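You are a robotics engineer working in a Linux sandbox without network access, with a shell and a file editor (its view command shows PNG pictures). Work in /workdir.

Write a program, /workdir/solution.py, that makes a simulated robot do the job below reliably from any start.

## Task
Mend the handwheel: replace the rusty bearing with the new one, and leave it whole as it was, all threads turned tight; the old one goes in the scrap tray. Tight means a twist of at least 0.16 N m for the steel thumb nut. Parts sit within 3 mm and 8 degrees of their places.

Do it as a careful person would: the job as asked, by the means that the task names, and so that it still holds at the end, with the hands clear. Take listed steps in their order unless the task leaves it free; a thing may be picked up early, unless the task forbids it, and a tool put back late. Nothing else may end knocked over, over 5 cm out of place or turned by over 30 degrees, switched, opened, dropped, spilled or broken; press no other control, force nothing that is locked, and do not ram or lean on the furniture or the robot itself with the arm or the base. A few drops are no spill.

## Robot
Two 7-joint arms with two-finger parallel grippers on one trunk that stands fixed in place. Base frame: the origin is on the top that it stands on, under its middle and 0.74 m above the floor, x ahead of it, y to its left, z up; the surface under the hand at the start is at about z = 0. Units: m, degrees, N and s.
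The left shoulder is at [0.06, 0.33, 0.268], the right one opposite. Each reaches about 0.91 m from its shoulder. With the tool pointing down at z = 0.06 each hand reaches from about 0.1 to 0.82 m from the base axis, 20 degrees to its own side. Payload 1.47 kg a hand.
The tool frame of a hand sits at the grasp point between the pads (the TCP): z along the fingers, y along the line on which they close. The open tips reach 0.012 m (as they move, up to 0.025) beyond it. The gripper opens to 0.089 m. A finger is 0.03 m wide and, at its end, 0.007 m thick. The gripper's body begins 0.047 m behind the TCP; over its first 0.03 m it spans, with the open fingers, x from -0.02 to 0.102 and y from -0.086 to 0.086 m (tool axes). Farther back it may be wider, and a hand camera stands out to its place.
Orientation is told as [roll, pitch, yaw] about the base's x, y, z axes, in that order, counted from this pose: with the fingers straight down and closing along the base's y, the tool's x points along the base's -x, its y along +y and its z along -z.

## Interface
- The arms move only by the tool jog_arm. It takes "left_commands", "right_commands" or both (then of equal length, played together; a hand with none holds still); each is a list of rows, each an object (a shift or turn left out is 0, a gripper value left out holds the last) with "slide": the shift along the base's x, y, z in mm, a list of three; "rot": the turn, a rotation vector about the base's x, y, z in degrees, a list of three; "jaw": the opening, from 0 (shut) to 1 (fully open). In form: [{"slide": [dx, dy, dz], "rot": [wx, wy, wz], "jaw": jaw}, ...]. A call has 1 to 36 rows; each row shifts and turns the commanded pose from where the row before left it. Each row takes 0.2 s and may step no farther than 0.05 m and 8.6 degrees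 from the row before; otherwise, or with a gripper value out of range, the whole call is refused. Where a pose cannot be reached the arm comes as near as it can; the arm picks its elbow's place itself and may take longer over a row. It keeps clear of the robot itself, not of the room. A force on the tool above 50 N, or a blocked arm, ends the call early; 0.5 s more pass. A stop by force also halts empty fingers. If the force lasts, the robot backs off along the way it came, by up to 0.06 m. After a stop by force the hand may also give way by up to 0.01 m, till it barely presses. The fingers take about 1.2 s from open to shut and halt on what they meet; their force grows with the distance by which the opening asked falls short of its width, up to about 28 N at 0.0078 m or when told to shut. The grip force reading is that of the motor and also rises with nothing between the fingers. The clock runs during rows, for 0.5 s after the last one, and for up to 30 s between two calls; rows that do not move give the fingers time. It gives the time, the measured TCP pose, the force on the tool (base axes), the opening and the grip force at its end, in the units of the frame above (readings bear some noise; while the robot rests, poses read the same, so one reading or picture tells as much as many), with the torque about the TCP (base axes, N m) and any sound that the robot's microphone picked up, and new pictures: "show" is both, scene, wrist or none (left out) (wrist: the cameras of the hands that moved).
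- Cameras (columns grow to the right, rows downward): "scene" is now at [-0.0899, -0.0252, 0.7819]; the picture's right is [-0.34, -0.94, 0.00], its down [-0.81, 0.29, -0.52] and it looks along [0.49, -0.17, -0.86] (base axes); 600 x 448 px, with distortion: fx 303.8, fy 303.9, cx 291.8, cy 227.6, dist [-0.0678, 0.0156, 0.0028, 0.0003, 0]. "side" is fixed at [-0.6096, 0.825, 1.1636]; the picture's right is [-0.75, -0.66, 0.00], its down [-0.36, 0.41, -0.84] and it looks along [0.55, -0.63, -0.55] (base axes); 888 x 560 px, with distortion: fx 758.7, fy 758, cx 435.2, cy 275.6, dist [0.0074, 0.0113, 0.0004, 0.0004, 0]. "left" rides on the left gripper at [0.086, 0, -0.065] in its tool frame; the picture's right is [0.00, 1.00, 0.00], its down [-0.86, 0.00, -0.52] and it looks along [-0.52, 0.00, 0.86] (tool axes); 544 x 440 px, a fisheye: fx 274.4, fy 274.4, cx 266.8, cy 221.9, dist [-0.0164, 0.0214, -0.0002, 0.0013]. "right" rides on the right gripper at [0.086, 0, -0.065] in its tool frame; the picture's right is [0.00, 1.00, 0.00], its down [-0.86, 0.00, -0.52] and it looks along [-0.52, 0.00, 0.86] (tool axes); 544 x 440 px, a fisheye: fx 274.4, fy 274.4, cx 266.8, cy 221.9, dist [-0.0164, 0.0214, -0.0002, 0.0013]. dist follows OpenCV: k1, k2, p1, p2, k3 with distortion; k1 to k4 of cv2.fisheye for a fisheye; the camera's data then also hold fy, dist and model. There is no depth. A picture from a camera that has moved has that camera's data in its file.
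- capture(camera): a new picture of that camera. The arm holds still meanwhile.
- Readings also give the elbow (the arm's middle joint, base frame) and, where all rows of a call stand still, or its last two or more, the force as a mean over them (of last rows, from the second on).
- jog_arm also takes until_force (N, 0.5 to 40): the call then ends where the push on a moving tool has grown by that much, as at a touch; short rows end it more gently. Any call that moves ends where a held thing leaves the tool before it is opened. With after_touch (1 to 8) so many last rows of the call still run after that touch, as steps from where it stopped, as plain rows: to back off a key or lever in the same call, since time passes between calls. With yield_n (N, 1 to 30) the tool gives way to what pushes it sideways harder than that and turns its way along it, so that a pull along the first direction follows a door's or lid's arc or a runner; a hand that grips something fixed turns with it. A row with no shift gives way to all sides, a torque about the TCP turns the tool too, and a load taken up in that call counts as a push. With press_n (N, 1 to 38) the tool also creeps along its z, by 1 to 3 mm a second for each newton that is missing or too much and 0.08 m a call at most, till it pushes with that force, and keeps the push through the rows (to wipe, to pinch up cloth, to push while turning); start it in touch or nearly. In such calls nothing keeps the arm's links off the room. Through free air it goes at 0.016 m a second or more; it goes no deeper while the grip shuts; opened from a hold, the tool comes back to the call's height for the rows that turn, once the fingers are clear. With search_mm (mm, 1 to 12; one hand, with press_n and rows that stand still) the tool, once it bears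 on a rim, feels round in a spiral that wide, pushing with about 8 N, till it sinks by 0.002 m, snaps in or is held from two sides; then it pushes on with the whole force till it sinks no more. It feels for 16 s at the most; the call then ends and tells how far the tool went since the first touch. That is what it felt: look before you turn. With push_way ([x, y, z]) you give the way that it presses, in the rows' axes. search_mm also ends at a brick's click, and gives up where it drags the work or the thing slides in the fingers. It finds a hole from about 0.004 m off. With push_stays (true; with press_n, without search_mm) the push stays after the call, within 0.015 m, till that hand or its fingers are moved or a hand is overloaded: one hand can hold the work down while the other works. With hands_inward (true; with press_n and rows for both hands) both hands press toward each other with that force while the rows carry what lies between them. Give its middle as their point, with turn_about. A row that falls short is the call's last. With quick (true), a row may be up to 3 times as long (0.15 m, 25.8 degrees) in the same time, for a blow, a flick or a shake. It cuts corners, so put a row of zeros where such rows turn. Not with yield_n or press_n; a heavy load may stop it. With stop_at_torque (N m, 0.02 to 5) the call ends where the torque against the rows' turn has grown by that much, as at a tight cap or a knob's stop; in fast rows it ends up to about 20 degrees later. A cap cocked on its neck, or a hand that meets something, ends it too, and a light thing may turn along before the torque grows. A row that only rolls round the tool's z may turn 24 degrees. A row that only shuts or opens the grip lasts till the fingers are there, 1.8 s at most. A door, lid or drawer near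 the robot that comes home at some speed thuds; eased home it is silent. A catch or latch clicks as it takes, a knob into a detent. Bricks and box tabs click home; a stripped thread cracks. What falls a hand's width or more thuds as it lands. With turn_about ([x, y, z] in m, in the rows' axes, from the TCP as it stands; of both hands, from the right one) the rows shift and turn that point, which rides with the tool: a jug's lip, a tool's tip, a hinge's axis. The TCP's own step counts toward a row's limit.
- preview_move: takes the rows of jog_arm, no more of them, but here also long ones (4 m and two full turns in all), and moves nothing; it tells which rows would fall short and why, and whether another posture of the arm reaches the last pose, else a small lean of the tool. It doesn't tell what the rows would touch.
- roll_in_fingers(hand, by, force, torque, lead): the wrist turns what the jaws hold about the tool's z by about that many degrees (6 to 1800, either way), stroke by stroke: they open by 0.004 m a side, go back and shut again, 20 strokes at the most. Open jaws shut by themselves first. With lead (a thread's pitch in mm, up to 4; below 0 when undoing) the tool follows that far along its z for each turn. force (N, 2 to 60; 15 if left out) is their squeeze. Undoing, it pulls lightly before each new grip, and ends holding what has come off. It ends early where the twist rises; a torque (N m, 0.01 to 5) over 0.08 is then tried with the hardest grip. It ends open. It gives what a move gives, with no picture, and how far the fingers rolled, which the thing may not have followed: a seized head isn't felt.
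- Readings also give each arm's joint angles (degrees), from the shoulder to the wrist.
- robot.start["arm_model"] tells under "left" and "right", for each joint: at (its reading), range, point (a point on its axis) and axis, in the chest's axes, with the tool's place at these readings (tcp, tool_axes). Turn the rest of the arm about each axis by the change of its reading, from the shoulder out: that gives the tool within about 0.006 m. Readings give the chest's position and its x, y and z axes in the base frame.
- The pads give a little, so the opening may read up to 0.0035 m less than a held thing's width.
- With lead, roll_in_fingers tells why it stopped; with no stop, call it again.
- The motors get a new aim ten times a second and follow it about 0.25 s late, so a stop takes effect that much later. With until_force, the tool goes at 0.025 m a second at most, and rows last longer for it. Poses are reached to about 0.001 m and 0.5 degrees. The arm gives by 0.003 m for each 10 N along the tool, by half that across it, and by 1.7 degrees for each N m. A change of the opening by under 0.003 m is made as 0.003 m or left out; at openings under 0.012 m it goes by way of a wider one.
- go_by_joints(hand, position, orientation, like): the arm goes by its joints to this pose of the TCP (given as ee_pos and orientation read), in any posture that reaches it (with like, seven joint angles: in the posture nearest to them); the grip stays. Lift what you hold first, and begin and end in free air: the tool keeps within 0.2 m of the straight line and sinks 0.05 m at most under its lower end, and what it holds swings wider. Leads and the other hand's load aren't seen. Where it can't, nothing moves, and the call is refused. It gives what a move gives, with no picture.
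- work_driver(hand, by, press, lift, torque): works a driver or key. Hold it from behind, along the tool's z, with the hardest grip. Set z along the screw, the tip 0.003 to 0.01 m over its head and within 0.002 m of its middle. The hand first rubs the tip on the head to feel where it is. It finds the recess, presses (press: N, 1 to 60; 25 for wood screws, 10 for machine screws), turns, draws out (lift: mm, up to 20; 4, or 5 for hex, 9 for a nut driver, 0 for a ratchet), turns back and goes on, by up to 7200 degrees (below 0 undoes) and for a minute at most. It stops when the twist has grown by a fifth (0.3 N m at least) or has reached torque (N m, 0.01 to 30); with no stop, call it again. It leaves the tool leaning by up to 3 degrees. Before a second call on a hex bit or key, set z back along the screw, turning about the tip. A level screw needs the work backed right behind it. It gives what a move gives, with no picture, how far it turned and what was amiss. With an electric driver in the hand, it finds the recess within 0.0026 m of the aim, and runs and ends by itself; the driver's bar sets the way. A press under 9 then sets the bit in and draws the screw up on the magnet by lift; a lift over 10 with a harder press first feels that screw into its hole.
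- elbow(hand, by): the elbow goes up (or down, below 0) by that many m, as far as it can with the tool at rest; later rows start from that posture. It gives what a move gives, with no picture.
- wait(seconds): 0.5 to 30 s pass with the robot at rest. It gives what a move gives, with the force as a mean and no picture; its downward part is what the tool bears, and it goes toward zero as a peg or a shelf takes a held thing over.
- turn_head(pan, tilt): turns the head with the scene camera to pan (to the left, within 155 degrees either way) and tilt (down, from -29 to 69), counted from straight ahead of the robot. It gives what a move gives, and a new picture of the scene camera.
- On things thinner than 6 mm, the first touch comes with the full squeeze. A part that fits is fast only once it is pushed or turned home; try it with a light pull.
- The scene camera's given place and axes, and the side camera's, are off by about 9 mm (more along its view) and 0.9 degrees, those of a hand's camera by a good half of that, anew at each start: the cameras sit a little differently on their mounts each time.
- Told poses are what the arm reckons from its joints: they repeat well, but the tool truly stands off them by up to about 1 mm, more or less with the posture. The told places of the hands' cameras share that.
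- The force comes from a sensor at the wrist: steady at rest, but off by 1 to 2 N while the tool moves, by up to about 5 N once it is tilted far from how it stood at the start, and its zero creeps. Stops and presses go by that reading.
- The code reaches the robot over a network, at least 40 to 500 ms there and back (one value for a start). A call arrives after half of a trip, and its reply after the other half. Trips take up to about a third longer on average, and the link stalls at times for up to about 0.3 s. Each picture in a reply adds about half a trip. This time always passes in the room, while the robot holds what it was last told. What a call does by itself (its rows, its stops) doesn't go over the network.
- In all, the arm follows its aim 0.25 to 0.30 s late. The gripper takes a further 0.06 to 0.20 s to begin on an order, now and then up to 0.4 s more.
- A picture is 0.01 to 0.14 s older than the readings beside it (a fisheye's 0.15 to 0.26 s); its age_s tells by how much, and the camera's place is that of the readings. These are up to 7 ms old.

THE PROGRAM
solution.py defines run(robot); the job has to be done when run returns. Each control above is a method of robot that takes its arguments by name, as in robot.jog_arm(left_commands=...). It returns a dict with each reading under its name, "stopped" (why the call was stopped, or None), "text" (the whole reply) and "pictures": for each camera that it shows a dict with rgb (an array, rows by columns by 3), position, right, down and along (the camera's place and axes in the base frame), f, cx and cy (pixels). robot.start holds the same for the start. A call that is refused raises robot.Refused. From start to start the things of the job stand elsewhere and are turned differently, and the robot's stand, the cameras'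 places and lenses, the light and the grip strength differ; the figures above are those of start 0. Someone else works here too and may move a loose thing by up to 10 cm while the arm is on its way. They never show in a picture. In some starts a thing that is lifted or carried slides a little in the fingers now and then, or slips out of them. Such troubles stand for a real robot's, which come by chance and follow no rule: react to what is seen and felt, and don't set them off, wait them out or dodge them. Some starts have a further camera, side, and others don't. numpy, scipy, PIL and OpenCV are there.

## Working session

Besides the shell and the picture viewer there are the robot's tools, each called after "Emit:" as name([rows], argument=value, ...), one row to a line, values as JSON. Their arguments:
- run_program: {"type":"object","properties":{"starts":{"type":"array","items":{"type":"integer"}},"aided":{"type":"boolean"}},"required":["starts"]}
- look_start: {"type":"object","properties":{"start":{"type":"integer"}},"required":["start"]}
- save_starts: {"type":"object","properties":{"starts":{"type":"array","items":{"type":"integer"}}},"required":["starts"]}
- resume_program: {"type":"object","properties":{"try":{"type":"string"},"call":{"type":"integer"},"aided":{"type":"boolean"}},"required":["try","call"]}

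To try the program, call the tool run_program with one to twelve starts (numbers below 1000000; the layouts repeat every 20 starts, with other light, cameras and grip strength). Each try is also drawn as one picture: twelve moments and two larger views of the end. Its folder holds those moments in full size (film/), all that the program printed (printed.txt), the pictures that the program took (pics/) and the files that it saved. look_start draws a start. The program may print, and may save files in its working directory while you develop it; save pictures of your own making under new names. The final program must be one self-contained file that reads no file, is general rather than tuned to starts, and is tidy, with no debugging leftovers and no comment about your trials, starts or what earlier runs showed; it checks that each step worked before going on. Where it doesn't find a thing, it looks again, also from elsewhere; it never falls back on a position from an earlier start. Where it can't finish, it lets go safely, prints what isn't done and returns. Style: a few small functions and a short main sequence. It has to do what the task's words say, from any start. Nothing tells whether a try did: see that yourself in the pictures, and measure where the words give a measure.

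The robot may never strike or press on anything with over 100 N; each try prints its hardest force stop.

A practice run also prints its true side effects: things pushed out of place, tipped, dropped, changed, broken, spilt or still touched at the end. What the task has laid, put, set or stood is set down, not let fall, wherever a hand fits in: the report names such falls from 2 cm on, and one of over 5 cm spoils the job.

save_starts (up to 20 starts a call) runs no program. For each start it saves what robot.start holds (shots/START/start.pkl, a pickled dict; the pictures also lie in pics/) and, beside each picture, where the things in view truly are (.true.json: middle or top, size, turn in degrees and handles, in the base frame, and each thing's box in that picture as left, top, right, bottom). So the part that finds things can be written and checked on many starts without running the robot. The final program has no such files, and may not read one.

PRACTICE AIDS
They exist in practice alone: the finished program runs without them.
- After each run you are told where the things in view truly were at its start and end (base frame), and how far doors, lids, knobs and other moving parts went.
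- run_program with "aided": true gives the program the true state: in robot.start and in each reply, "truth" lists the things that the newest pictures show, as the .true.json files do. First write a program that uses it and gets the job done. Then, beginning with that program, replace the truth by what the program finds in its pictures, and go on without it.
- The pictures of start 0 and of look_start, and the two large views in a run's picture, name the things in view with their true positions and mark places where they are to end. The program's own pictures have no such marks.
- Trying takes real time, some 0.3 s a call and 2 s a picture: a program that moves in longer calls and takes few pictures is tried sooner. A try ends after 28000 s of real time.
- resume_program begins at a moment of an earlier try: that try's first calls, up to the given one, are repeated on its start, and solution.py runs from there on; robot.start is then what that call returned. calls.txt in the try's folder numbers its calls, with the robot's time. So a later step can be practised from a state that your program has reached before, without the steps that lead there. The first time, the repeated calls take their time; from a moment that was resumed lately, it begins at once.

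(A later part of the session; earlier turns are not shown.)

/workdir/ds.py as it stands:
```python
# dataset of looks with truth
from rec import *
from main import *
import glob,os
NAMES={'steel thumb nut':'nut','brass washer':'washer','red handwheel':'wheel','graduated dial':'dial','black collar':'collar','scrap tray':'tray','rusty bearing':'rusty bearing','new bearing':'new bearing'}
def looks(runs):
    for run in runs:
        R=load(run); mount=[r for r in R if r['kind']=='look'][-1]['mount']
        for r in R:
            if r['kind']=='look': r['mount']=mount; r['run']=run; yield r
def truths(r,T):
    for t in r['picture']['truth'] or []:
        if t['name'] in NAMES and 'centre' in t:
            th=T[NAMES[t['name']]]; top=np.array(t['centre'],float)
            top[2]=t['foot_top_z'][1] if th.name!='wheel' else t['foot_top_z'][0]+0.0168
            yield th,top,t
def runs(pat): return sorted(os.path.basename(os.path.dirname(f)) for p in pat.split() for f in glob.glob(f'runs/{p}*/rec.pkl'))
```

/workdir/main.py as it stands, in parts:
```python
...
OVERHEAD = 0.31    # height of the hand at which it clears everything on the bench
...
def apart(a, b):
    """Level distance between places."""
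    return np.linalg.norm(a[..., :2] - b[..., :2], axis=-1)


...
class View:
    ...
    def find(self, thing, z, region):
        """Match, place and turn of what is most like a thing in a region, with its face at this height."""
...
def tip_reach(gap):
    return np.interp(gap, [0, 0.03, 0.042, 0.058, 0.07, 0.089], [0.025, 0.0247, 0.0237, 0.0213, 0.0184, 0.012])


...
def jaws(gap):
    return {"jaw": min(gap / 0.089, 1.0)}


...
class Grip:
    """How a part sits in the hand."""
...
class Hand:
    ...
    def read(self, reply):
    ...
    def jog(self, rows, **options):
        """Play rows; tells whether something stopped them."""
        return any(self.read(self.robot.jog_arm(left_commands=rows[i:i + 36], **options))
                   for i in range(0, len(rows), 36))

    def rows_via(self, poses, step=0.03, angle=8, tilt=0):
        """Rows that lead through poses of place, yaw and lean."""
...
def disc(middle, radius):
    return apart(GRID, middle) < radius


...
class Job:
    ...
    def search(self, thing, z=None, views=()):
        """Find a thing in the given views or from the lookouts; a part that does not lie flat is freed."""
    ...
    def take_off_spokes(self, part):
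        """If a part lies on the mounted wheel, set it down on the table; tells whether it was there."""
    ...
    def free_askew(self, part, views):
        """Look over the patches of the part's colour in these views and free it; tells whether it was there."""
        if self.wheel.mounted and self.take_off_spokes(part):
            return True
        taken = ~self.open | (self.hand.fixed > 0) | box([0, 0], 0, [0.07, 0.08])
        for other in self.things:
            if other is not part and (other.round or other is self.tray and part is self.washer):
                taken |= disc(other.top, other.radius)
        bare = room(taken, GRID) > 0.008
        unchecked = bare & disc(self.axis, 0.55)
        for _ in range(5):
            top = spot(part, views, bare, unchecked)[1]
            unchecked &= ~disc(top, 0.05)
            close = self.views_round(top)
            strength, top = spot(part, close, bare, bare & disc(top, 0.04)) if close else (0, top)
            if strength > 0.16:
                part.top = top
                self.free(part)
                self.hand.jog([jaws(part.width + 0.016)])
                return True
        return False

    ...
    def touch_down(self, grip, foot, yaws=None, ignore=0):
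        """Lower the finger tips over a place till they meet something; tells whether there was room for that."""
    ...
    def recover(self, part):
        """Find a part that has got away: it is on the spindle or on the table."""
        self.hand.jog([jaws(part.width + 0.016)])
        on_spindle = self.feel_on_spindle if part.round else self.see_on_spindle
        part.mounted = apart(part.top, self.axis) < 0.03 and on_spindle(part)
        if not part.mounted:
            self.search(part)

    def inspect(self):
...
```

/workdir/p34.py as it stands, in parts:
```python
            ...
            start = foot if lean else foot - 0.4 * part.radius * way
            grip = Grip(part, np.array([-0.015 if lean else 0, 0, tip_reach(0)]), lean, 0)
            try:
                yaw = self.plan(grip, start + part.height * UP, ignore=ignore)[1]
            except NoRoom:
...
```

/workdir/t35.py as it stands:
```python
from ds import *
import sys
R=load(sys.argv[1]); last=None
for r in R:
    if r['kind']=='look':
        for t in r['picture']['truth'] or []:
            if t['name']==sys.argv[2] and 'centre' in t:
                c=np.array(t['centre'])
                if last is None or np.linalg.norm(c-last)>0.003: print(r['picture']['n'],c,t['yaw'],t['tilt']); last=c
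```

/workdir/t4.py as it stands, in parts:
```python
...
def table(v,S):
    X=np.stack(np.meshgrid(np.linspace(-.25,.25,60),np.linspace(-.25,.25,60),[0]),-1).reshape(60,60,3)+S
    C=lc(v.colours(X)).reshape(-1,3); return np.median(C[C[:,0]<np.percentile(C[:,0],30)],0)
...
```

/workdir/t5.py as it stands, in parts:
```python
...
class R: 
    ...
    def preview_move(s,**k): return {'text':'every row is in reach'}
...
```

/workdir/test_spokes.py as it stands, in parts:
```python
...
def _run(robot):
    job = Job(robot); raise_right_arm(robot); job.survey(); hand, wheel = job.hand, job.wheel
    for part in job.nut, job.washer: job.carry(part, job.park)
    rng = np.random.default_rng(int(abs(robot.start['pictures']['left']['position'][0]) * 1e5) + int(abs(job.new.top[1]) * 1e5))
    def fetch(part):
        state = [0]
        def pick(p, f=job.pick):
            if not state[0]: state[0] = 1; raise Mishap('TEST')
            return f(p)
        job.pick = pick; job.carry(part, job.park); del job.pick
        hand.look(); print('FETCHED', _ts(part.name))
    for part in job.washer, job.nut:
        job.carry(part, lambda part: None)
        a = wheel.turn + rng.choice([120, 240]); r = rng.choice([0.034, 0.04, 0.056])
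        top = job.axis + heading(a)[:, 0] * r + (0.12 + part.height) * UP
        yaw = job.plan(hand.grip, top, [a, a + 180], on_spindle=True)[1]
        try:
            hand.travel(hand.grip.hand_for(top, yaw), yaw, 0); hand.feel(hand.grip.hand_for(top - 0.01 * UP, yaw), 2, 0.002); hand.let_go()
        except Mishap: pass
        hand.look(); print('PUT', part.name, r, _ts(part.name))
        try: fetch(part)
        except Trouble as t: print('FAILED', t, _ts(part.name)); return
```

Emit:
run_program(starts=[73,74,75,80], aided=true)

```text
start 73: the program ran to its end; ended at 892 s after 625 calls; force stops 0; side effects: none; picture: runs/044_start73/film.png
truly, at the start (base frame, m): new bearing middle [0.386, -0.128, 0.007], turned -171.0 degrees; graduated dial middle [0.282, -0.03, 0.086], turned -90.0 degrees; red handwheel middle [0.282, -0.03, 0.13], turned -90.0 degrees; brass washer middle [0.282, -0.03, 0.125], turned -90.0 degrees; steel thumb nut middle [0.282, -0.03, 0.136], turned -90.0 degrees; scrap tray top [0.231, -0.184, 0.004], turned 85.0 degrees; handwheel leaflet middle [0.589, 0.053, 0.133], turned -85.0 degrees; scrap tray middle [0.231, -0.184, 0.012], turned -95.0 degrees
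truly, at the end (base frame, m): new bearing middle [0.386, -0.128, 0.007], turned -171.0 degrees; graduated dial middle [0.282, -0.03, 0.086], turned -90.0 degrees; red handwheel middle [0.282, -0.03, 0.13], turned -90.0 degrees; brass washer middle [0.36, -0.21, 0.003], turned 20.0 degrees; steel thumb nut middle [0.361, 0.15, 0.009], turned -146.0 degrees; rusty bearing middle [0.282, -0.03, 0.057], turned -90.0 degrees; scrap tray top [0.25, -0.186, 0.004], turned 76.0 degrees; handwheel leaflet middle [0.589, 0.053, 0.133], turned -85.0 degrees; short spacer middle [0.332, 0.345, 0.012], turned -90.0 degrees; brass gear middle [0.242, 0.36, 0.012], turned -90.0 degrees; steel gear middle [0.327, 0.435, 0.012], turned -90.0 degrees; cream gear middle [0.437, 0.45, 0.009], turned -90.0 degrees; black gear middle [0.237, 0.445, 0.021], turned -90.0 degrees; scrap tray middle [0.25, -0.186, 0.012], turned -104.0 degrees
PUT washer 0.04 TRUE [0.263, -0.063, 0.118] yaw 148.0 tilt 0 z [0.115, 0.12]
Trying again: TEST.
Trying again: the fingers missed the washer.
Trying again: the hand finds no room round the washer.
Trying again: the hand finds no room round the washer.
Trying again: the hand finds no room round the washer.
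Trying again: the hand did not get to [ 0.219 -0.103  0.042].
Trying again: the fingers missed the washer.
FETCHED TRUE [0.36, -0.21, 0.003] yaw 20.0 tilt 0 z [0.0, 0.005]
PUT nut 0.04 TRUE [0.263, 0.004, 0.124] yaw -164.0 tilt 0 z [0.115, 0.132]
Trying again: TEST.
Trying again: the nut had to be moved first.
FETCHED TRUE [0.361, 0.15, 0.009] yaw -146.0 tilt 0 z [0.0, 0.017]

start 74: the program ran to its end; ended at 1274 s after 805 calls; force stops 0; side effects: none; picture: runs/044_start74/film.png
truly, at the start (base frame, m): new bearing middle [0.129, -0.178, 0.007], turned -120.0 degrees; black collar middle [0.132, 0.02, 0.07], turned -90.0 degrees; graduated dial middle [0.132, 0.02, 0.086], turned -90.0 degrees; red handwheel middle [0.132, 0.02, 0.13], turned -90.0 degrees; brass washer middle [0.132, 0.02, 0.125], turned -90.0 degrees; steel thumb nut middle [0.132, 0.02, 0.136], turned -90.0 degrees; rusty bearing middle [0.132, 0.02, 0.057], turned -90.0 degrees; scrap tray top [0.302, -0.17, 0.004], turned 90.0 degrees; handwheel leaflet middle [0.48, -0.01, 0.133], turned -94.0 degrees; scrap tray middle [0.302, -0.17, 0.012], turned -90.0 degrees
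truly, at the end (base frame, m): new bearing middle [0.129, -0.178, 0.007], turned -120.0 degrees; black collar middle [0.132, 0.02, 0.07], turned -90.0 degrees; graduated dial middle [0.132, 0.02, 0.086], turned -90.0 degrees; red handwheel middle [0.28, 0.21, 0.034], turned -44.0 degrees; brass washer middle [0.281, 0.091, 0.003], turned -160.0 degrees; steel thumb nut middle [0.292, 0.171, 0.028], turned -154.0 degrees; rusty bearing middle [0.132, 0.02, 0.057], turned -90.0 degrees; scrap tray top [0.302, -0.17, 0.004], turned 90.0 degrees; short spacer middle [0.182, 0.395, 0.012], turned -90.0 degrees; handwheel leaflet middle [0.484, -0.01, 0.133], turned -94.0 degrees; brass gear middle [0.092, 0.41, 0.012], turned -90.0 degrees; cream gear middle [0.287, 0.5, 0.009], turned -90.0 degrees; steel gear middle [0.177, 0.485, 0.012], turned -90.0 degrees; black gear middle [0.087, 0.495, 0.021], turned -90.0 degrees; scrap tray middle [0.302, -0.17, 0.012], turned -90.0 degrees; black knurled nut middle [0.307, 0.62, 0.009], turned 90.0 degrees
PUT washer 0.034 TRUE [0.113, -0.011, 0.118] yaw 152.0 tilt 0 z [0.115, 0.12]
Trying again: TEST.
FETCHED TRUE [0.281, 0.091, 0.003] yaw -160.0 tilt 0 z [0.0, 0.005]
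PUT nut 0.04 TRUE [0.111, -0.015, 0.124] yaw 158.0 tilt 0 z [0.115, 0.132]
Trying again: TEST.
Trying again: the hand finds no room round the nut.
Trying again: the hand finds no room round the wheel.
Trying again: the hand finds no room round the wheel.
Trying again: the hand finds no room round the wheel.
FAILED the nut is nowhere to be seen TRUE [0.293, 0.171, 0.208] yaw -154.0 tilt 0 z [0.199, 0.217]

start 75: the program ran to its end; ended at 748 s after 536 calls; force stops 0; side effects: none; picture: runs/044_start75/film.png
truly, at the start (base frame, m): new bearing middle [0.339, 0.042, 0.007], turned 160.0 degrees; graduated dial middle [0.232, 0.12, 0.086], turned -90.0 degrees; red handwheel middle [0.232, 0.12, 0.13], turned -90.0 degrees; brass washer middle [0.232, 0.12, 0.125], turned -90.0 degrees; steel thumb nut middle [0.232, 0.12, 0.136], turned -90.0 degrees; rusty bearing middle [0.232, 0.12, 0.057], turned -90.0 degrees; scrap tray top [0.22, -0.091, 0.004], turned -24.0 degrees; handwheel leaflet middle [0.538, 0.019, 0.133], turned -79.0 degrees; scrap tray middle [0.22, -0.091, 0.012], turned 156.0 degrees
truly, at the end (base frame, m): new bearing middle [0.339, 0.042, 0.007], turned 160.0 degrees; graduated dial middle [0.232, 0.12, 0.086], turned -90.0 degrees; red handwheel middle [0.232, 0.12, 0.13], turned -90.0 degrees; brass washer middle [0.36, -0.05, 0.003], turned 91.0 degrees; steel thumb nut middle [0.399, 0.35, 0.009], turned -133.0 degrees; rusty bearing middle [0.232, 0.12, 0.057], turned -90.0 degrees; scrap tray top [0.22, -0.091, 0.004], turned -24.0 degrees; short spacer middle [0.282, 0.495, 0.012], turned -90.0 degrees; cream gear middle [0.387, 0.6, 0.009], turned -90.0 degrees; brass gear middle [0.192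, 0.51, 0.012], turned -90.0 degrees; steel gear middle [0.277, 0.585, 0.012], turned -90.0 degrees; black gear middle [0.187, 0.595, 0.021], turned -90.0 degrees; handwheel leaflet middle [0.538, 0.019, 0.133], turned -79.0 degrees; black knurled nut middle [0.407, 0.72, 0.009], turned 90.0 degrees
PUT washer 0.034 TRUE [0.216, 0.148, 0.118] yaw -142.0 tilt 0 z [0.115, 0.12]
Trying again: TEST.
FETCHED TRUE [0.36, -0.05, 0.003] yaw 91.0 tilt 0 z [0.0, 0.005]
PUT nut 0.034 TRUE [0.215, 0.149, 0.124] yaw -167.0 tilt 0 z [0.115, 0.132]
Trying again: TEST.
Trying again: the nut had to be moved first.
FETCHED TRUE [0.399, 0.35, 0.009] yaw -133.0 tilt 0 z [0.0, 0.017]

start 80: the program ran to its end; ended at 505 s after 357 calls; force stops 0; side effects: none; picture: runs/044_start80/film.png
truly, at the start (base frame, m): new bearing middle [0.209, -0.346, 0.007], turned 44.0 degrees; graduated dial middle [0.282, -0.13, 0.086], turned -90.0 degrees; red handwheel middle [0.282, -0.13, 0.13], turned -90.0 degrees; brass washer middle [0.282, -0.13, 0.125], turned -90.0 degrees; steel thumb nut middle [0.282, -0.13, 0.136], turned -90.0 degrees; rusty bearing middle [0.282, -0.13, 0.057], turned -90.0 degrees; scrap tray top [0.452, -0.32, 0.004], turned 90.0 degrees; handwheel leaflet middle [0.617, -0.058, 0.133], turned -91.0 degrees; scrap tray middle [0.452, -0.32, 0.012], turned -90.0 degrees
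truly, at the end (base frame, m): new bearing middle [0.209, -0.346, 0.007], turned 44.0 degrees; graduated dial middle [0.282, -0.13, 0.086], turned -90.0 degrees; red handwheel middle [0.282, -0.13, 0.13], turned -87.0 degrees; brass washer middle [0.26, 0.07, 0.003], turned -104.0 degrees; steel thumb nut middle [0.361, 0.05, 0.009], turned -165.0 degrees; rusty bearing middle [0.282, -0.13, 0.057], turned -90.0 degrees; scrap tray top [0.452, -0.32, 0.004], turned 90.0 degrees; short spacer middle [0.332, 0.245, 0.012], turned -90.0 degrees; handwheel leaflet middle [0.617, -0.058, 0.133], turned -91.0 degrees; brass gear middle [0.242, 0.26, 0.012], turned -90.0 degrees; steel gear middle [0.327, 0.335, 0.012], turned -90.0 degrees; cream gear middle [0.437, 0.35, 0.009], turned -90.0 degrees; black gear middle [0.237, 0.345, 0.021], turned -90.0 degrees; scrap tray middle [0.452, -0.32, 0.012], turned -90.0 degrees
PUT washer 0.04 TRUE [0.263, -0.097, 0.118] yaw -144.0 tilt 0 z [0.115, 0.12]
Trying again: TEST.
FETCHED TRUE [0.26, 0.07, 0.003] yaw -104.0 tilt 0 z [0.0, 0.005]
PUT nut 0.034 TRUE [0.265, -0.16, 0.124] yaw 135.0 tilt 0 z [0.115, 0.132]
Trying again: TEST.
FETCHED TRUE [0.361, 0.05, 0.009] yaw -165.0 tilt 0 z [0.0, 0.017]
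```

```bash
cd /workdir && for x in "73 washer" "74 nut" "75 nut" "73 nut"; do set -- $x; echo "#### $1 $2"; grep -A400 "PUT $2" runs/044_start$1/log.txt | grep -v "^  #" | cut -c1-170 | head -24; done
```

```text
#### 73 washer
PUT washer 0.04 TRUE [0.263, -0.063, 0.118] yaw 148.0 tilt 0 z [0.115, 0.12]
Trying again: TEST.
== recover washer
== search washer
 LOCATE washer #134 [ 0.45   -0.1675  0.005 ] -> [ 0.4469 -0.1679  0.005 ] -121.2 m0.12 TRUE [0.263, -0.063, 0.118] yaw 148.0 tilt 0 z [0.115, 0.12]
 LOCATE washer #137 [ 0.225 -0.22   0.005] -> [ 0.215 -0.233  0.005] -121.2 m0.19 TRUE [0.263, -0.063, 0.118] yaw 148.0 tilt 0 z [0.115, 0.12]
 LOCATE washer #141 [ 0.2025 -0.1775  0.005 ] -> [ 0.1985 -0.1862  0.005 ] -121.2 m0.24 TRUE [0.263, -0.063, 0.118] yaw 148.0 tilt 0 z [0.115, 0.12]
 LOCATE washer #144 [ 0.24   -0.1125  0.005 ] -> [ 0.2354 -0.0997  0.005 ] -121.2 m0.21 TRUE [0.263, -0.063, 0.118] yaw 148.0 tilt 0 z [0.115, 0.12]
 LOCATE washer #147 [0.2225 0.03   0.005 ] -> [0.2244 0.0184 0.005 ] -121.2 m0.24 TRUE [0.263, -0.063, 0.118] yaw 148.0 tilt 0 z [0.115, 0.12]
 LOCATE washer #150 [ 0.2625 -0.1525  0.005 ] -> [ 0.2658 -0.1448  0.005 ] -121.2 m0.44 TRUE [0.263, -0.063, 0.118] yaw 148.0 tilt 0 z [0.115, 0.12]
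 LOCATE washer #153 [ 0.21  -0.07   0.005] -> [ 0.2173 -0.0655  0.005 ] -121.2 m0.09 TRUE [0.263, -0.063, 0.118] yaw 148.0 tilt 0 z [0.115, 0.12]
 LOCATE washer #157 [ 0.2125 -0.0475  0.005 ] -> [ 0.2245 -0.0548  0.005 ] -121.2 m0.15 TRUE [0.263, -0.063, 0.118] yaw 148.0 tilt 0 z [0.115, 0.12]
 LOCATE washer #161 [ 0.205  -0.1475  0.005 ] -> [ 0.201  -0.1445  0.005 ] -121.2 m0.52 TRUE [0.263, -0.063, 0.118] yaw 148.0 tilt 0 z [0.115, 0.12]
 LOCATE washer #165 [ 0.2175 -0.1425  0.005 ] -> [ 0.2095 -0.1402  0.005 ] -121.2 m0.21 TRUE [0.263, -0.063, 0.118] yaw 148.0 tilt 0 z [0.115, 0.12]
 LOCATE washer #169 [ 0.1975 -0.1125  0.005 ] -> [ 0.2039 -0.1227  0.005 ] -121.2 m0.21 TRUE [0.263, -0.063, 0.118] yaw 148.0 tilt 0 z [0.115, 0.12]
 LOCATE washer #173 [ 0.2075 -0.01    0.005 ] -> [ 0.1949 -0.0064  0.005 ] -121.2 m0.19 TRUE [0.263, -0.063, 0.118] yaw 148.0 tilt 0 z [0.115, 0.12]
 LOCATE washer #177 [ 0.2225 -0.195   0.005 ] -> [ 0.2234 -0.1851  0.005 ] -121.2 m0.17 TRUE [0.263, -0.063, 0.118] yaw 148.0 tilt 0 z [0.115, 0.12]
 LOCATE washer #181 [0.3075 0.0875 0.005 ] -> [0.3163 0.0996 0.005 ] -121.2 m-0.06 TRUE [0.263, -0.063, 0.118] yaw 148.0 tilt 0 z [0.115, 0.12]
== take_off_spokes washer
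 LOCATE washer #185 [ 0.2625 -0.0625  0.1228] -> [ 0.2636 -0.063   0.1228] -121.2 m0.93 TRUE [0.263, -0.063, 0.118] yaw 148.0 tilt 0 z [0.115, 0.12]
 LOCATE washer #189 [ 0.265  -0.065   0.1228] -> [ 0.2634 -0.0632  0.1228] -121.2 m0.96 TRUE [0.263, -0.063, 0.118] yaw 148.0 tilt 0 z [0.115, 0.12]
 LOCATE washer #193 [ 0.265  -0.0625  0.1228] -> [ 0.2637 -0.0628  0.1228] -121.2 m0.96 TRUE [0.263, -0.063, 0.118] yaw 148.0 tilt 0 z [0.115, 0.12]
== unwind
 PLAN washer [ 0.2637 -0.0628  0.1228] yaw 62 swing -56 10.3s
#### 74 nut
PUT nut 0.04 TRUE [0.111, -0.015, 0.124] yaw 158.0 tilt 0 z [0.115, 0.132]
Trying again: TEST.
== recover nut
== search nut
 LOCATE nut #285 [0.0775 0.2575 0.0175] -> [0.0669 0.2625 0.0175] 67.7 m0.49 TRUE [0.111, -0.015, 0.124] yaw 158.0 tilt 0 z [0.115, 0.132]
 LOCATE nut #288 [-0.0175  0.0575  0.0175] -> [-0.0054  0.0501  0.0175] 67.7 m0.13 TRUE [0.111, -0.015, 0.124] yaw 158.0 tilt 0 z [0.115, 0.132]
 LOCATE nut #291 [0.075  0.08   0.0175] -> [0.0812 0.0788 0.0175] 67.7 m0.18 TRUE [0.111, -0.015, 0.124] yaw 158.0 tilt 0 z [0.115, 0.132]
 LOCATE nut #294 [0.0175 0.0575 0.0175] -> [0.0084 0.0693 0.0175] 67.7 m0.04 TRUE [0.111, -0.015, 0.124] yaw 158.0 tilt 0 z [0.115, 0.132]
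 LOCATE nut #297 [ 0.0275 -0.0775  0.0175] -> [ 0.0312 -0.0779  0.0175] 67.7 m0.63 TRUE [0.111, -0.015, 0.124] yaw 158.0 tilt 0 z [0.115, 0.132]
 LOCATE nut #300 [0.065  0.06   0.0175] -> [0.0652 0.0605 0.0175] 67.7 m0.78 TRUE [0.111, -0.015, 0.124] yaw 158.0 tilt 0 z [0.115, 0.132]
== reach nut 
== reach nut 
== reach nut 
== reach nut 
Trying again: the hand finds no room round the nut.
== free nut
== reach wheel 
 PLAN wheel [0.1317 0.0199 0.1128] yaw 0 swing -103 0.5s
== lift wheel
== park wheel
 PLAN wheel [0.28   0.21   0.0168] yaw 46 swing -105 1.8s
 GRIP wheel #319 point [12.1 -0.  13.1] fit [12.1  0.  14. ] -0.5  lean 0.0 -> 0.0 m0.53 top [0.2801 0.2104 0.1959] TRUE [0.28, 0.21, 0.214] yaw -44.0 tilt 0 z [0.179, 0.
== search nut
 LOCATE nut #327 [0.055  0.255  0.0175] -> [0.0515 0.2631 0.0175] 67.7 m0.49 TRUE [0.291, 0.17, 0.028] yaw -155.0 tilt 0 z [0.019, 0.036]
#### 75 nut
PUT nut 0.034 TRUE [0.215, 0.149, 0.124] yaw -167.0 tilt 0 z [0.115, 0.132]
Trying again: TEST.
== recover nut
== search nut
 LOCATE nut #256 [0.405  0.5475 0.0175] -> [0.4107 0.5448 0.0175] 100.8 m0.47 TRUE [0.215, 0.149, 0.124] yaw -167.0 tilt 0 z [0.115, 0.132]
 LOCATE nut #259 [0.2125 0.2175 0.0175] -> [0.2025 0.2276 0.0175] 100.8 m0.44 TRUE [0.215, 0.149, 0.124] yaw -167.0 tilt 0 z [0.115, 0.132]
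 LOCATE nut #262 [0.1575 0.205  0.0175] -> [0.1616 0.2082 0.0175] 100.8 m0.47 TRUE [0.215, 0.149, 0.124] yaw -167.0 tilt 0 z [0.115, 0.132]
 LOCATE nut #265 [0.23   0.225  0.0175] -> [0.2229 0.2332 0.0175] 100.8 m0.22 TRUE [0.215, 0.149, 0.124] yaw -167.0 tilt 0 z [0.115, 0.132]
 LOCATE nut #268 [0.2625 0.23   0.0175] -> [0.256  0.2385 0.0175] 100.8 m0.03 TRUE [0.215, 0.149, 0.124] yaw -167.0 tilt 0 z [0.115, 0.132]
 LOCATE nut #272 [0.1175 0.0575 0.0175] -> [0.1207 0.0648 0.0175] 100.8 m0.62 TRUE [0.215, 0.149, 0.124] yaw -167.0 tilt 0 z [0.115, 0.132]
 LOCATE nut #275 [0.2375 0.2075 0.0175] -> [0.2396 0.2167 0.0175] 100.8 m0.70 TRUE [0.215, 0.149, 0.124] yaw -167.0 tilt 0 z [0.115, 0.132]
== reach nut 
== reach nut 
 PLAN nut [0.2396 0.2167 0.0175] yaw 253 swing 105 0.3s
 LOCATE nut #282 [0.2396 0.2167 0.0175] -> [0.2291 0.2138 0.0175] 100.8 m-0.05 TRUE [0.215, 0.149, 0.124] yaw -167.0 tilt 0 z [0.115, 0.132]
== search nut
 LOCATE nut #282 [ 0.155  -0.04    0.0175] -> [ 0.1528 -0.0301  0.0175] 100.8 m0.03 TRUE [0.215, 0.149, 0.124] yaw -167.0 tilt 0 z [0.115, 0.132]
 LOCATE nut #287 [0.4075 0.5475 0.0175] -> [0.4088 0.5453 0.0175] 100.8 m0.45 TRUE [0.215, 0.149, 0.124] yaw -167.0 tilt 0 z [0.115, 0.132]
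 LOCATE nut #290 [0.165  0.185  0.0175] -> [0.1538 0.198  0.0175] 100.8 m0.41 TRUE [0.215, 0.149, 0.124] yaw -167.0 tilt 0 z [0.115, 0.132]
 LOCATE nut #293 [0.21   0.22   0.0175] -> [0.2025 0.2282 0.0175] 100.8 m0.46 TRUE [0.215, 0.149, 0.124] yaw -167.0 tilt 0 z [0.115, 0.132]
 LOCATE nut #296 [0.115  0.0575 0.0175] -> [0.1202 0.0644 0.0175] 100.8 m0.59 TRUE [0.215, 0.149, 0.124] yaw -167.0 tilt 0 z [0.115, 0.132]
 LOCATE nut #299 [0.23   0.2225 0.0175] -> [0.2226 0.2303 0.0175] 100.8 m0.26 TRUE [0.215, 0.149, 0.124] yaw -167.0 tilt 0 z [0.115, 0.132]
 LOCATE nut #302 [0.2625 0.23   0.0175] -> [0.2559 0.2373 0.0175] 100.8 m0.04 TRUE [0.215, 0.149, 0.124] yaw -167.0 tilt 0 z [0.115, 0.132]
 LOCATE nut #305 [0.2375 0.2075 0.0175] -> [0.2395 0.2167 0.0175] 100.8 m0.72 TRUE [0.215, 0.149, 0.124] yaw -167.0 tilt 0 z [0.115, 0.132]
#### 73 nut
PUT nut 0.04 TRUE [0.263, 0.004, 0.124] yaw -164.0 tilt 0 z [0.115, 0.132]
Trying again: TEST.
== recover nut
== search nut
 LOCATE nut #452 [-0.0075  0.13    0.0175] -> [-0.0127  0.1217  0.0175] 108.5 m0.13 TRUE [0.263, 0.004, 0.124] yaw -164.0 tilt 0 z [0.115, 0.132]
 LOCATE nut #455 [0.255  0.0525 0.0175] -> [0.2555 0.0647 0.0175] 108.5 m0.44 TRUE [0.263, 0.004, 0.124] yaw -164.0 tilt 0 z [0.115, 0.132]
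 LOCATE nut #458 [ 0.2125 -0.0125  0.0175] -> [0.2194 0.0005 0.0175] 108.5 m0.25 TRUE [0.263, 0.004, 0.124] yaw -164.0 tilt 0 z [0.115, 0.132]
 LOCATE nut #461 [0.3    0.0725 0.0175] -> [0.3065 0.0811 0.0175] 108.5 m0.75 TRUE [0.263, 0.004, 0.124] yaw -164.0 tilt 0 z [0.115, 0.132]
== reach nut 
== reach nut 
 PLAN nut [0.3065 0.0811 0.0175] yaw 240 swing 105 0.4s
 LOCATE nut #468 [0.3065 0.0811 0.0175] -> [0.3115 0.0838 0.0175] 108.5 m0.00 TRUE [0.263, 0.004, 0.124] yaw -164.0 tilt 0 z [0.115, 0.132]
== search nut
 LOCATE nut #468 [ 0.15   -0.195   0.0175] -> [ 0.137  -0.2056  0.0175] 108.5 m-0.06 TRUE [0.263, 0.004, 0.124] yaw -164.0 tilt 0 z [0.115, 0.132]
 LOCATE nut #472 [ 0.2125 -0.015   0.0175] -> [ 0.2253 -0.015   0.0175] 108.5 m0.23 TRUE [0.263, 0.004, 0.124] yaw -164.0 tilt 0 z [0.115, 0.132]
 LOCATE nut #475 [-0.0075  0.13    0.0175] -> [-0.0121  0.1232  0.0175] 108.5 m0.12 TRUE [0.263, 0.004, 0.124] yaw -164.0 tilt 0 z [0.115, 0.132]
 LOCATE nut #478 [ 0.2625 -0.1075  0.0175] -> [ 0.2697 -0.0988  0.0175] 108.5 m0.05 TRUE [0.263, 0.004, 0.124] yaw -164.0 tilt 0 z [0.115, 0.132]
 LOCATE nut #481 [0.255  0.0525 0.0175] -> [0.2555 0.0644 0.0175] 108.5 m0.42 TRUE [0.263, 0.004, 0.124] yaw -164.0 tilt 0 z [0.115, 0.132]
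 LOCATE nut #484 [0.3075 0.08   0.0175] -> [0.3066 0.0808 0.0175] 108.5 m0.71 TRUE [0.263, 0.004, 0.124] yaw -164.0 tilt 0 z [0.115, 0.132]
 PLAN nut [0.3066 0.0808 0.0175] yaw 240 swing 105 0.4s
 LOCATE nut #489 [0.3066 0.0808 0.0175] -> [0.3091 0.0832 0.0175] 108.5 m0.00 TRUE [0.263, 0.004, 0.124] yaw -164.0 tilt 0 z [0.115, 0.132]
== search nut
 LOCATE nut #489 [ 0.15   -0.1975  0.0175] -> [ 0.137  -0.2094  0.0175] 108.5 m-0.09 TRUE [0.263, 0.004, 0.124] yaw -164.0 tilt 0 z [0.115, 0.132]
 LOCATE nut #494 [ 0.2125 -0.0125  0.0175] -> [ 0.2221 -0.0141  0.0175] 108.5 m0.22 TRUE [0.263, 0.004, 0.124] yaw -164.0 tilt 0 z [0.115, 0.132]
```

```bash
cd /workdir && grep -A45 -m1 "== take_off_spokes" runs/044_start73/log.txt | cut -c1-230 | grep -v LOCATE; python3 t35.py 044_start74 'handwheel leaflet' | tail; python3 t35.py 044_start73 'scrap tray' | tail
```

```text
== take_off_spokes washer
  #183 271s jog34  p[0.2811, -0.0286, 0.3099] o[0.0, 0.2, 21.7] F[-0.4, -0.1, -0.6] M[0.02, -0.05, -0.01] g0.0456 J[-36, 39, 116, 113, -34, 87, -70] 
  #184 273s elb0 by=0.2 p[0.2808, -0.0291, 0.3101] o[-0.1, 0.2, 21.8] F[-0.3, -0.3, -0.7] M[0.05, -0.03, -0.01] g0.0456 J[-106, 12, 165, 115, -3, 76, -97] left hand out of reach, approached as far as the arm can: row 1
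  #187 276s jog14  p[0.2823, -0.0288, 0.31] o[0.0, 0.0, 121.8] F[-0.2, -0.4, -0.4] M[0.06, -0.03, -0.01] g0.0456 J[-89, 13, 151, 115, -6, 76, 6] 
  #188 277s elb0 by=0.2 p[0.2822, -0.0288, 0.31] o[0.0, 0.0, 121.7] F[-0.4, -0.3, -0.5] M[0.05, -0.05, -0.01] g0.0456 J[-89, 13, 151, 115, -6, 76, 6] left hand out of reach, approached as far as the arm can: row 1
  #191 281s jog14  p[0.2826, -0.0307, 0.3106] o[0.1, 0.1, -138.4] F[-0.1, -0.4, -0.6] M[0.06, -0.01, 0.0] g0.0456 J[-87, 13, 149, 115, -7, 76, 106] 
  #192 282s elb0 by=0.2 p[0.2826, -0.0307, 0.3105] o[0.1, 0.0, -138.4] F[0.0, -0.4, -0.7] M[0.06, 0.01, -0.01] g0.0456 J[-87, 13, 149, 115, -7, 76, 106] left hand out of reach, approached as far as the arm can: row 1
== unwind
  #194 285s jog10  p[0.2827, -0.0304, 0.3597] o[0.1, 0.0, -138.4] F[-0.7, -0.3, -0.8] M[0.04, -0.09, -0.01] g0.0456 J[-86, 13, 148, 107, -7, 84, 106] 
  #195 286s go_0  p[0.306, -0.0244, 0.3458] o[-2.0, -2.1, -145.5] F[-0.1, -0.4, -0.5] M[0.05, -0.01, -0.01] g0.0456 J[-69, 12, 130, 105, -7, 85, 96] 
  #196 287s go_0  p[0.3279, -0.0175, 0.3307] o[-3.2, -4.1, -153.0] F[-0.2, -0.5, -0.5] M[0.07, -0.02, -0.01] g0.0456 J[-64, 10, 120, 104, -5, 84, 84] 
  #197 288s go_0  p[0.349, -0.0089, 0.3182] o[-3.9, -5.4, -160.0] F[0.1, 0.0, -0.4] M[0.03, 0.01, 0.0] g0.0456 J[-49, 10, 103, 103, -6, 85, 75] 
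  #198 289s go_0  p[0.3685, -0.0001, 0.3091] o[-4.1, -6.3, -167.0] F[-0.7, -0.4, -0.5] M[0.05, -0.07, -0.01] g0.0456 J[-40, 6, 88, 102, -2, 84, 62] 
  #199 290s go_0  p[0.3885, 0.0117, 0.3051] o[-3.7, -6.6, -174.1] F[-0.2, 0.1, -0.6] M[0.0, 0.0, 0.0] g0.0456 J[-26, 5, 72, 101, -2, 84, 52] 
  #200 291s go_0  p[0.4079, 0.0244, 0.3064] o[-3.5, -6.4, 178.8] F[-0.4, -0.3, -0.6] M[0.06, -0.05, -0.01] g0.0456 J[-17, 6, 60, 99, -3, 85, 43] 
  #201 292s go_0  p[0.4253, 0.0385, 0.3141] o[-2.4, -5.3, 171.8] F[0.0, -0.6, -0.4] M[0.09, 0.02, -0.01] g0.0456 J[-5, 4, 45, 99, -2, 85, 32] 
  #202 294s go_0  p[0.4427, 0.0549, 0.3263] o[-1.7, -4.0, 164.7] F[-0.2, -0.2, -0.6] M[0.05, -0.01, -0.01] g0.0456 J[-7, 3, 44, 97, -2, 85, 22] 
  #203 295s go_0  p[0.4586, 0.0723, 0.3429] o[-0.7, -2.1, 157.3] F[-0.5, -0.6, -0.5] M[0.1, -0.07, -0.02] g0.0456 J[-9, 2, 43, 96, -1, 85, 11] 
  #204 296s go_0  p[0.4723, 0.0918, 0.3613] o[-0.1, -0.1, 150.0] F[0.0, -0.2, -0.3] M[0.04, 0.01, -0.01] g0.0456 J[-11, 0, 41, 95, 0, 85, 0] 
 PLAN washer [ 0.2637 -0.0628  0.1228] yaw 62 swing -56 10.3s
  #207 298s jog3  p[0.4727, 0.0914, 0.31] o[-0.2, -0.1, 150.0] F[-0.2, -0.3, -0.3] M[0.05, -0.03, 0.0] g0.0456 J[-10, -1, 40, 104, 0, 77, 0] 
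  #208 301s jog13  p[0.2633, -0.0624, 0.31] o[0.5, 0.0, 61.5] F[-0.1, -0.5, -0.3] M[0.07, 0.0, -0.01] g0.0456 J[11, -11, 47, 111, 8, 77, -63] 
  #209 303s jog5  p[0.2638, -0.0624, 0.2095] o[-0.2, 0.2, 61.7] F[-0.3, 0.0, -0.5] M[0.01, -0.05, 0.0] g0.0456 J[12, -7, 49, 125, 6, 59, -60] 
  #210 304s elb0 by=0.2 p[0.2638, -0.0622, 0.2097] o[-0.3, 0.2, 61.7] F[-0.2, 0.0, -0.5] M[0.01, -0.02, 0.0] g0.0456 J[12, -7, 49, 125, 6, 59, -60] left hand out of reach, approached as far as the arm can: row 1
  #211 309s jog23 until_force=4 p[0.264, -0.0625, 0.1418] o[-0.2, 0.2, 61.7] F[-0.9, -0.5, 1.3] M[0.0, -0.01, 0.01] g0.0460 J[12, 2, 50, 131, -2, 48, -54] 
  #212 311s jog1  jaw0.000 p[0.2651, -0.0632, 0.1442] o[-0.4, 0.2, 61.7] F[0.0, 0.0, 0.5] M[0.08, -0.06, -0.01] g0.0000 J[12, 2, 50, 130, -2, 48, -54] stopped in row 1 (left hand): the held thing left the tool
Trying again: the fingers missed the washer.
== recover washer
  #213 312s jog1  jaw0.046 p[0.2652, -0.0636, 0.144] o[-0.4, 0.2, 61.6] F[-0.1, -0.1, -0.3] M[0.01, -0.01, -0.01] g0.0464 J[12, 2, 50, 130, -2, 48, -54] 
== search washer
  #215 315s jog7  p[0.265, -0.0632, 0.3101] o[-0.2, 0.3, 61.6] F[-0.5, -0.3, -0.5] M[0.06, -0.07, -0.01] g0.0464 J[13, -11, 45, 111, 8, 76, -62] 
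  #216 317s jog7  p[0.2999, -0.1203, 0.3096] o[0.2, 25.1, 28.1] F[-0.4, -0.7, -0.8] M[0.08, 0.02, -0.03] g0.0464 J[14, 11, 41, 96, 18, 80, -101] 
  #217 318s elb0 by=0.2 p[0.2999, -0.1202, 0.3097] o[0.2, 25.0, 28.2] F[-0.4, -0.8, -1.0] M[0.09, 0.02, -0.04] g0.0464 J[14, 11, 41, 96, 18, 80, -101] left hand out of reach, approached as far as the arm can: row 1
== reach washer 
  #219 318s jog1  jaw0.046 p[0.2999, -0.1202, 0.3097] o[0.2, 25.0, 28.2] F[-0.4, -0.7, -0.8] M[0.08, 0.02, -0.04] g0.0464 J[14, 11, 41, 96, 18, 80, -101] 
== reach washer 
  #220 319s jog1  jaw0.046 p[0.2999, -0.1202, 0.3097] o[0.2, 25.0, 28.2] F[-0.4, -0.7, -0.9] M[0.09, 0.03, -0.04] g0.0464 J[14, 11, 41, 96, 18, 80, -101] 
== reach washer 
  #221 320s jog1  jaw0.046 p[0.2999, -0.1202, 0.3097] o[0.2, 25.0, 28.2] F[-0.4, -0.7, -0.8] M[0.09, 0.01, -0.03] g0.0464 J[14, 11, 41, 96, 18, 80, -101] 
== reach washer 
  #222 321s jog1  jaw0.046 p[0.2999, -0.1202, 0.3097] o[0.2, 25.0, 28.2] F[-0.5, -0.7, -0.9] M[0.09, 0.01, -0.04] g0.0464 J[14, 11, 41, 96, 18, 80, -101] 
Trying again: the hand finds no room round the washer.
6 [ 0.48  -0.01   0.133] -94.0 0
404 [ 0.484 -0.01   0.133] -94.0 0
6 [ 0.231 -0.184  0.012] -95.0 0
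275 [ 0.236 -0.171  0.012] -97.0 0
302 [ 0.233 -0.177  0.012] -94.0 0
355 [ 0.25  -0.186  0.012] -104.0 0
```

```bash
cd /workdir && cat > p45.py <<'EOF'
s = open('main.py').read()
def rep(a, b):
    global s
    assert s.count(a) == 1, (s.count(a), a)
    s = s.replace(a, b)
rep('''        if self.wheel.mounted and self.take_off_spokes(part):
            return True
''', '')
rep('''        """Find a part that has got away: it is on the spindle or on the table."""
        self.hand.jog([jaws(part.width + 0.016)])
        on_spindle = self.feel_on_spindle if part.round else self.see_on_spindle
        part.mounted = apart(part.top, self.axis) < 0.03 and on_spindle(part)
        if not part.mounted:
            self.search(part)
''', '''        """Find a part that has got away: it is on the spindle, on the wheel's spokes or on the table."""
        self.hand.jog([jaws(part.width + 0.016)])
        on_spindle, off = self.feel_on_spindle if part.round else self.see_on_spindle, apart(part.top, self.axis)
        part.mounted = off < 0.03 and on_spindle(part)
        if not part.mounted and not (self.wheel.mounted and off < 0.13 and self.take_off_spokes(part)):
            self.search(part)
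''')
open('main.py', 'w').write(s)
EOF
python3 p45.py; sed -i 's/rng.choice(\[0.034, 0.04, 0.056\])/rng.choice([0.033, 0.036, 0.06])/' test_spokes.py; cat main.py dev.py test_spokes.py > solution.py; awk 'length>120 {print FILENAME": "FNR": "$0}' main.py
```

```text
main.py: 28: LOOKOUTS = np.array([[0.30, 0.0], [0.30, -0.12], [0.34, 0.20], [0.20, -0.14], [0.38, 0.06], [0.42, 0.40], [0.38, -0.24]])
main.py: 291:     bounds = [*((middle - 0.04, middle + 0.04) for middle in wheel.top[:2]), (0.01, 0.17), (-55, 55), (-55, 55), (-70, 70)]
main.py: 292:     x = min((differential_evolution(misfit, bounds, vectorized=True, updating="deferred", polish=False, seed=seed, tol=0.002)
main.py: 473:                 poses = poses[int(abs(self.place[2] - z) < 0.005):] + [(place, yaw, lean)] * int(abs(place[2] - z) > 0.005)
main.py: 474:                 if "every row is in reach" in self.robot.preview_move(left_commands=self.rows_via(poses, 0.1, 30))["text"]:
main.py: 556:     """Heights of all that stays put: what hides the table rises like a leaning leaflet, or as a wall if right across."""
main.py: 621:                 match, top, turn = max((view.find(thing, z or thing.height, region) for view in group), key=itemgetter(0))
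main.py: 782:             if self.touch_down(Grip(part, np.array([-0.015 if lean else 0, 0, tip_reach(0)]), lean, 0), start, None, ignore):
main.py: 829:         for z, swing in (OVERHEAD, -120), (OVERHEAD, -40), (OVERHEAD, 40), (OVERHEAD, 120), (0.2, 110), (0.2, 0), (0.2, -110):
main.py: 860:         return np.max([self.hand.fixed, tray.height * walls, *(z * disc(middle, radius) for middle, radius, z in discs)], axis=0)
```

Emit:
run_program(starts=[73,74,77], aided=true)

```text
start 73: the program ran to its end; ended at 361 s after 243 calls; force stops 0; side effects: none; picture: runs/045_start73/film.png
truly, at the start (base frame, m): new bearing middle [0.386, -0.128, 0.007], turned -171.0 degrees; graduated dial middle [0.282, -0.03, 0.086], turned -90.0 degrees; red handwheel middle [0.282, -0.03, 0.13], turned -90.0 degrees; brass washer middle [0.282, -0.03, 0.125], turned -90.0 degrees; steel thumb nut middle [0.282, -0.03, 0.136], turned -90.0 degrees; scrap tray top [0.231, -0.184, 0.004], turned 85.0 degrees; handwheel leaflet middle [0.589, 0.053, 0.133], turned -85.0 degrees; scrap tray middle [0.231, -0.184, 0.012], turned -95.0 degrees
truly, at the end (base frame, m): new bearing middle [0.386, -0.128, 0.007], turned -171.0 degrees; graduated dial middle [0.282, -0.03, 0.086], turned -90.0 degrees; red handwheel middle [0.282, -0.03, 0.13], turned -89.0 degrees; brass washer middle [0.361, -0.211, 0.003], turned 159.0 degrees; steel thumb nut middle [0.361, 0.149, 0.009], turned -166.0 degrees; rusty bearing middle [0.282, -0.03, 0.057], turned -90.0 degrees; scrap tray top [0.231, -0.184, 0.004], turned 85.0 degrees; handwheel leaflet middle [0.589, 0.053, 0.133], turned -85.0 degrees; short spacer middle [0.332, 0.345, 0.012], turned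 -90.0 degrees; brass gear middle [0.242, 0.36, 0.012], turned -90.0 degrees; steel gear middle [0.327, 0.435, 0.012], turned -90.0 degrees; cream gear middle [0.437, 0.45, 0.009], turned -90.0 degrees; black gear middle [0.237, 0.445, 0.021], turned -90.0 degrees; scrap tray middle [0.231, -0.184, 0.012], turned -95.0 degrees
PUT washer 0.036 TRUE [0.263, 0.0, 0.118] yaw -150.0 tilt 0 z [0.115, 0.12]
Trying again: TEST.
FETCHED TRUE [0.361, -0.211, 0.003] yaw 159.0 tilt 0 z [0.0, 0.005]
PUT nut 0.036 TRUE [0.264, 0.001, 0.124] yaw -165.0 tilt 0 z [0.115, 0.132]
Trying again: TEST.
FETCHED TRUE [0.361, 0.149, 0.009] yaw -166.0 tilt 0 z [0.0, 0.017]

start 74: the program ran to its end; ended at 403 s after 246 calls; force stops 0; side effects: none; picture: runs/045_start74/film.png
truly, at the start (base frame, m): new bearing middle [0.129, -0.178, 0.007], turned -120.0 degrees; black collar middle [0.132, 0.02, 0.07], turned -90.0 degrees; graduated dial middle [0.132, 0.02, 0.086], turned -90.0 degrees; red handwheel middle [0.132, 0.02, 0.13], turned -90.0 degrees; brass washer middle [0.132, 0.02, 0.125], turned -90.0 degrees; steel thumb nut middle [0.132, 0.02, 0.136], turned -90.0 degrees; rusty bearing middle [0.132, 0.02, 0.057], turned -90.0 degrees; scrap tray top [0.302, -0.17, 0.004], turned 90.0 degrees; handwheel leaflet middle [0.48, -0.01, 0.133], turned -94.0 degrees; scrap tray middle [0.302, -0.17, 0.012], turned -90.0 degrees
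truly, at the end (base frame, m): new bearing middle [0.129, -0.178, 0.007], turned -120.0 degrees; black collar middle [0.132, 0.02, 0.07], turned -90.0 degrees; graduated dial middle [0.132, 0.02, 0.086], turned -90.0 degrees; red handwheel middle [0.132, 0.02, 0.13], turned -90.0 degrees; brass washer middle [0.281, 0.09, 0.003], turned -29.0 degrees; steel thumb nut middle [0.281, -0.03, 0.009], turned -139.0 degrees; rusty bearing middle [0.132, 0.02, 0.057], turned -90.0 degrees; scrap tray top [0.302, -0.17, 0.004], turned 90.0 degrees; handwheel leaflet middle [0.48, -0.01, 0.133], turned -94.0 degrees; scrap tray middle [0.302, -0.17, 0.012], turned -90.0 degrees
PUT washer 0.036 TRUE [0.114, -0.012, 0.118] yaw 152.0 tilt 0 z [0.115, 0.12]
Trying again: TEST.
FETCHED TRUE [0.281, 0.09, 0.003] yaw -29.0 tilt 0 z [0.0, 0.005]
PUT nut 0.036 TRUE [0.114, -0.011, 0.124] yaw 158.0 tilt 0 z [0.115, 0.132]
Trying again: TEST.
FETCHED TRUE [0.281, -0.03, 0.009] yaw -139.0 tilt 0 z [0.0, 0.017]

start 77: the program ran to its end; ended at 626 s after 350 calls; force stops 0; side effects: none; picture: runs/045_start77/film.png
truly, at the start (base frame, m): new bearing middle [0.338, -0.041, 0.007], turned 91.0 degrees; graduated dial middle [0.282, 0.07, 0.086], turned -90.0 degrees; red handwheel middle [0.282, 0.07, 0.13], turned -90.0 degrees; brass washer middle [0.282, 0.07, 0.125], turned -90.0 degrees; steel thumb nut middle [0.282, 0.07, 0.136], turned -90.0 degrees; rusty bearing middle [0.282, 0.07, 0.057], turned -90.0 degrees; scrap tray top [0.452, -0.12, 0.004], turned 90.0 degrees; handwheel leaflet middle [0.586, 0.186, 0.133], turned -104.0 degrees; scrap tray middle [0.452, -0.12, 0.012], turned -90.0 degrees; short spacer middle [0.332, 0.445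, 0.012], turned -90.0 degrees
truly, at the end (base frame, m): new bearing middle [0.338, -0.041, 0.007], turned 91.0 degrees; graduated dial middle [0.282, 0.07, 0.086], turned -90.0 degrees; red handwheel middle [0.282, 0.07, 0.13], turned -90.0 degrees; brass washer middle [0.379, 0.231, 0.003], turned -29.0 degrees; steel thumb nut middle [0.24, -0.108, 0.009], turned -173.0 degrees; rusty bearing middle [0.282, 0.07, 0.057], turned -90.0 degrees; scrap tray top [0.452, -0.12, 0.004], turned 90.0 degrees; scrap tray middle [0.452, -0.12, 0.012], turned -90.0 degrees
PUT washer 0.036 TRUE [0.263, 0.041, 0.118] yaw 169.0 tilt 0 z [0.115, 0.12]
Trying again: TEST.
Trying again: the washer slipped out of the fingers.
Trying again: the hand finds no room round the washer.
Trying again: the hand finds no room round the washer.
FETCHED TRUE [0.379, 0.231, 0.003] yaw -29.0 tilt 180 z [0.0, 0.005]
PUT nut 0.033 TRUE [0.266, 0.041, 0.124] yaw 136.0 tilt 0 z [0.115, 0.132]
Trying again: TEST.
FETCHED TRUE [0.24, -0.108, 0.009] yaw -173.0 tilt 0 z [0.0, 0.017]
```

```bash
cd /workdir && cat > p46.py <<'EOF'
s = open('main.py').read()
def rep(a, b):
    global s
    assert s.count(a) == 1, (s.count(a), a)
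    s = s.replace(a, b)
rep('''LOOKOUTS = np.array([[0.30, 0.0], [0.30, -0.12], [0.34, 0.20], [0.20, -0.14], [0.38, 0.06], [0.42, 0.40], [0.38, -0.24]])
''', '''LOOKOUTS = np.array([[0.3, 0], [0.3, -0.12], [0.34, 0.2], [0.2, -0.14], [0.38, 0.06], [0.42, 0.4], [0.38, -0.24]])
''')
rep('''    bounds = [*((middle - 0.04, middle + 0.04) for middle in wheel.top[:2]), (0.01, 0.17), (-55, 55), (-55, 55), (-70, 70)]
    x = min((differential_evolution(misfit, bounds, vectorized=True, updating="deferred", polish=False, seed=seed, tol=0.002)
             for seed in range(3)), key=itemgetter("fun")).x
''', '''    bounds = [*(wheel.top[:2, None] + [-0.04, 0.04]), (0.01, 0.17), (-55, 55), (-55, 55), (-70, 70)]
    options = dict(vectorized=True, updating="deferred", polish=False, tol=0.002)
    x = min((differential_evolution(misfit, bounds, seed=i, **options) for i in range(3)), key=itemgetter("fun")).x
''')
rep('''                poses = poses[int(abs(self.place[2] - z) < 0.005):] + [(place, yaw, lean)] * int(abs(place[2] - z) > 0.005)
                if "every row is in reach" in self.robot.preview_move(left_commands=self.rows_via(poses, 0.1, 30))["text"]:
                    return poses
''', '''                poses = poses[1:] if abs(self.place[2] - z) < 0.005 else poses
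                poses += [(place, yaw, lean)] if abs(place[2] - z) > 0.005 else []
                preview = self.robot.preview_move(left_commands=self.rows_via(poses, 0.1, 30))
                if "every row is in reach" in preview["text"]:
                    return poses
''')
rep('''    """Heights of all that stays put: what hides the table rises like a leaning leaflet, or as a wall if right across."""''',
    '''    """Heights of all that stays put: what hides the table is taken to rise like a leaning leaflet, or as a wall."""''')
rep('''                match, top, turn = max((view.find(thing, z or thing.height, region) for view in group), key=itemgetter(0))
''', '''                finds = [view.find(thing, z or thing.height, region) for view in group]
                match, top, turn = max(finds, key=itemgetter(0))
''')
rep('''            if self.touch_down(Grip(part, np.array([-0.015 if lean else 0, 0, tip_reach(0)]), lean, 0), start, None, ignore):
''', '''            grip = Grip(part, np.array([-0.015 if lean else 0, 0, tip_reach(0)]), lean, 0)
            if self.touch_down(grip, start, ignore=ignore):
''')
rep('''        for z, swing in (OVERHEAD, -120), (OVERHEAD, -40), (OVERHEAD, 40), (OVERHEAD, 120), (0.2, 110), (0.2, 0), (0.2, -110):
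''', '''        for z, swing in chain(product([OVERHEAD], (-120, -40, 40, 120)), product([0.2], (110, 0, -110))):
''')
rep('''        return np.max([self.hand.fixed, tray.height * walls, *(z * disc(middle, radius) for middle, radius, z in discs)], axis=0)
''', '''        layers = [self.hand.fixed, tray.height * walls] + [z * disc(middle, radius) for middle, radius, z in discs]
        return np.max(layers, axis=0)
''')
open('main.py', 'w').write(s)
EOF
python3 p46.py; awk 'length>120 {print FILENAME": "FNR": "$0}' main.py; python3 -m pyflakes main.py 2>&1 | head; cat main.py dev.py > solution.py
```

```text
python3.13: No module named pyflakes
```

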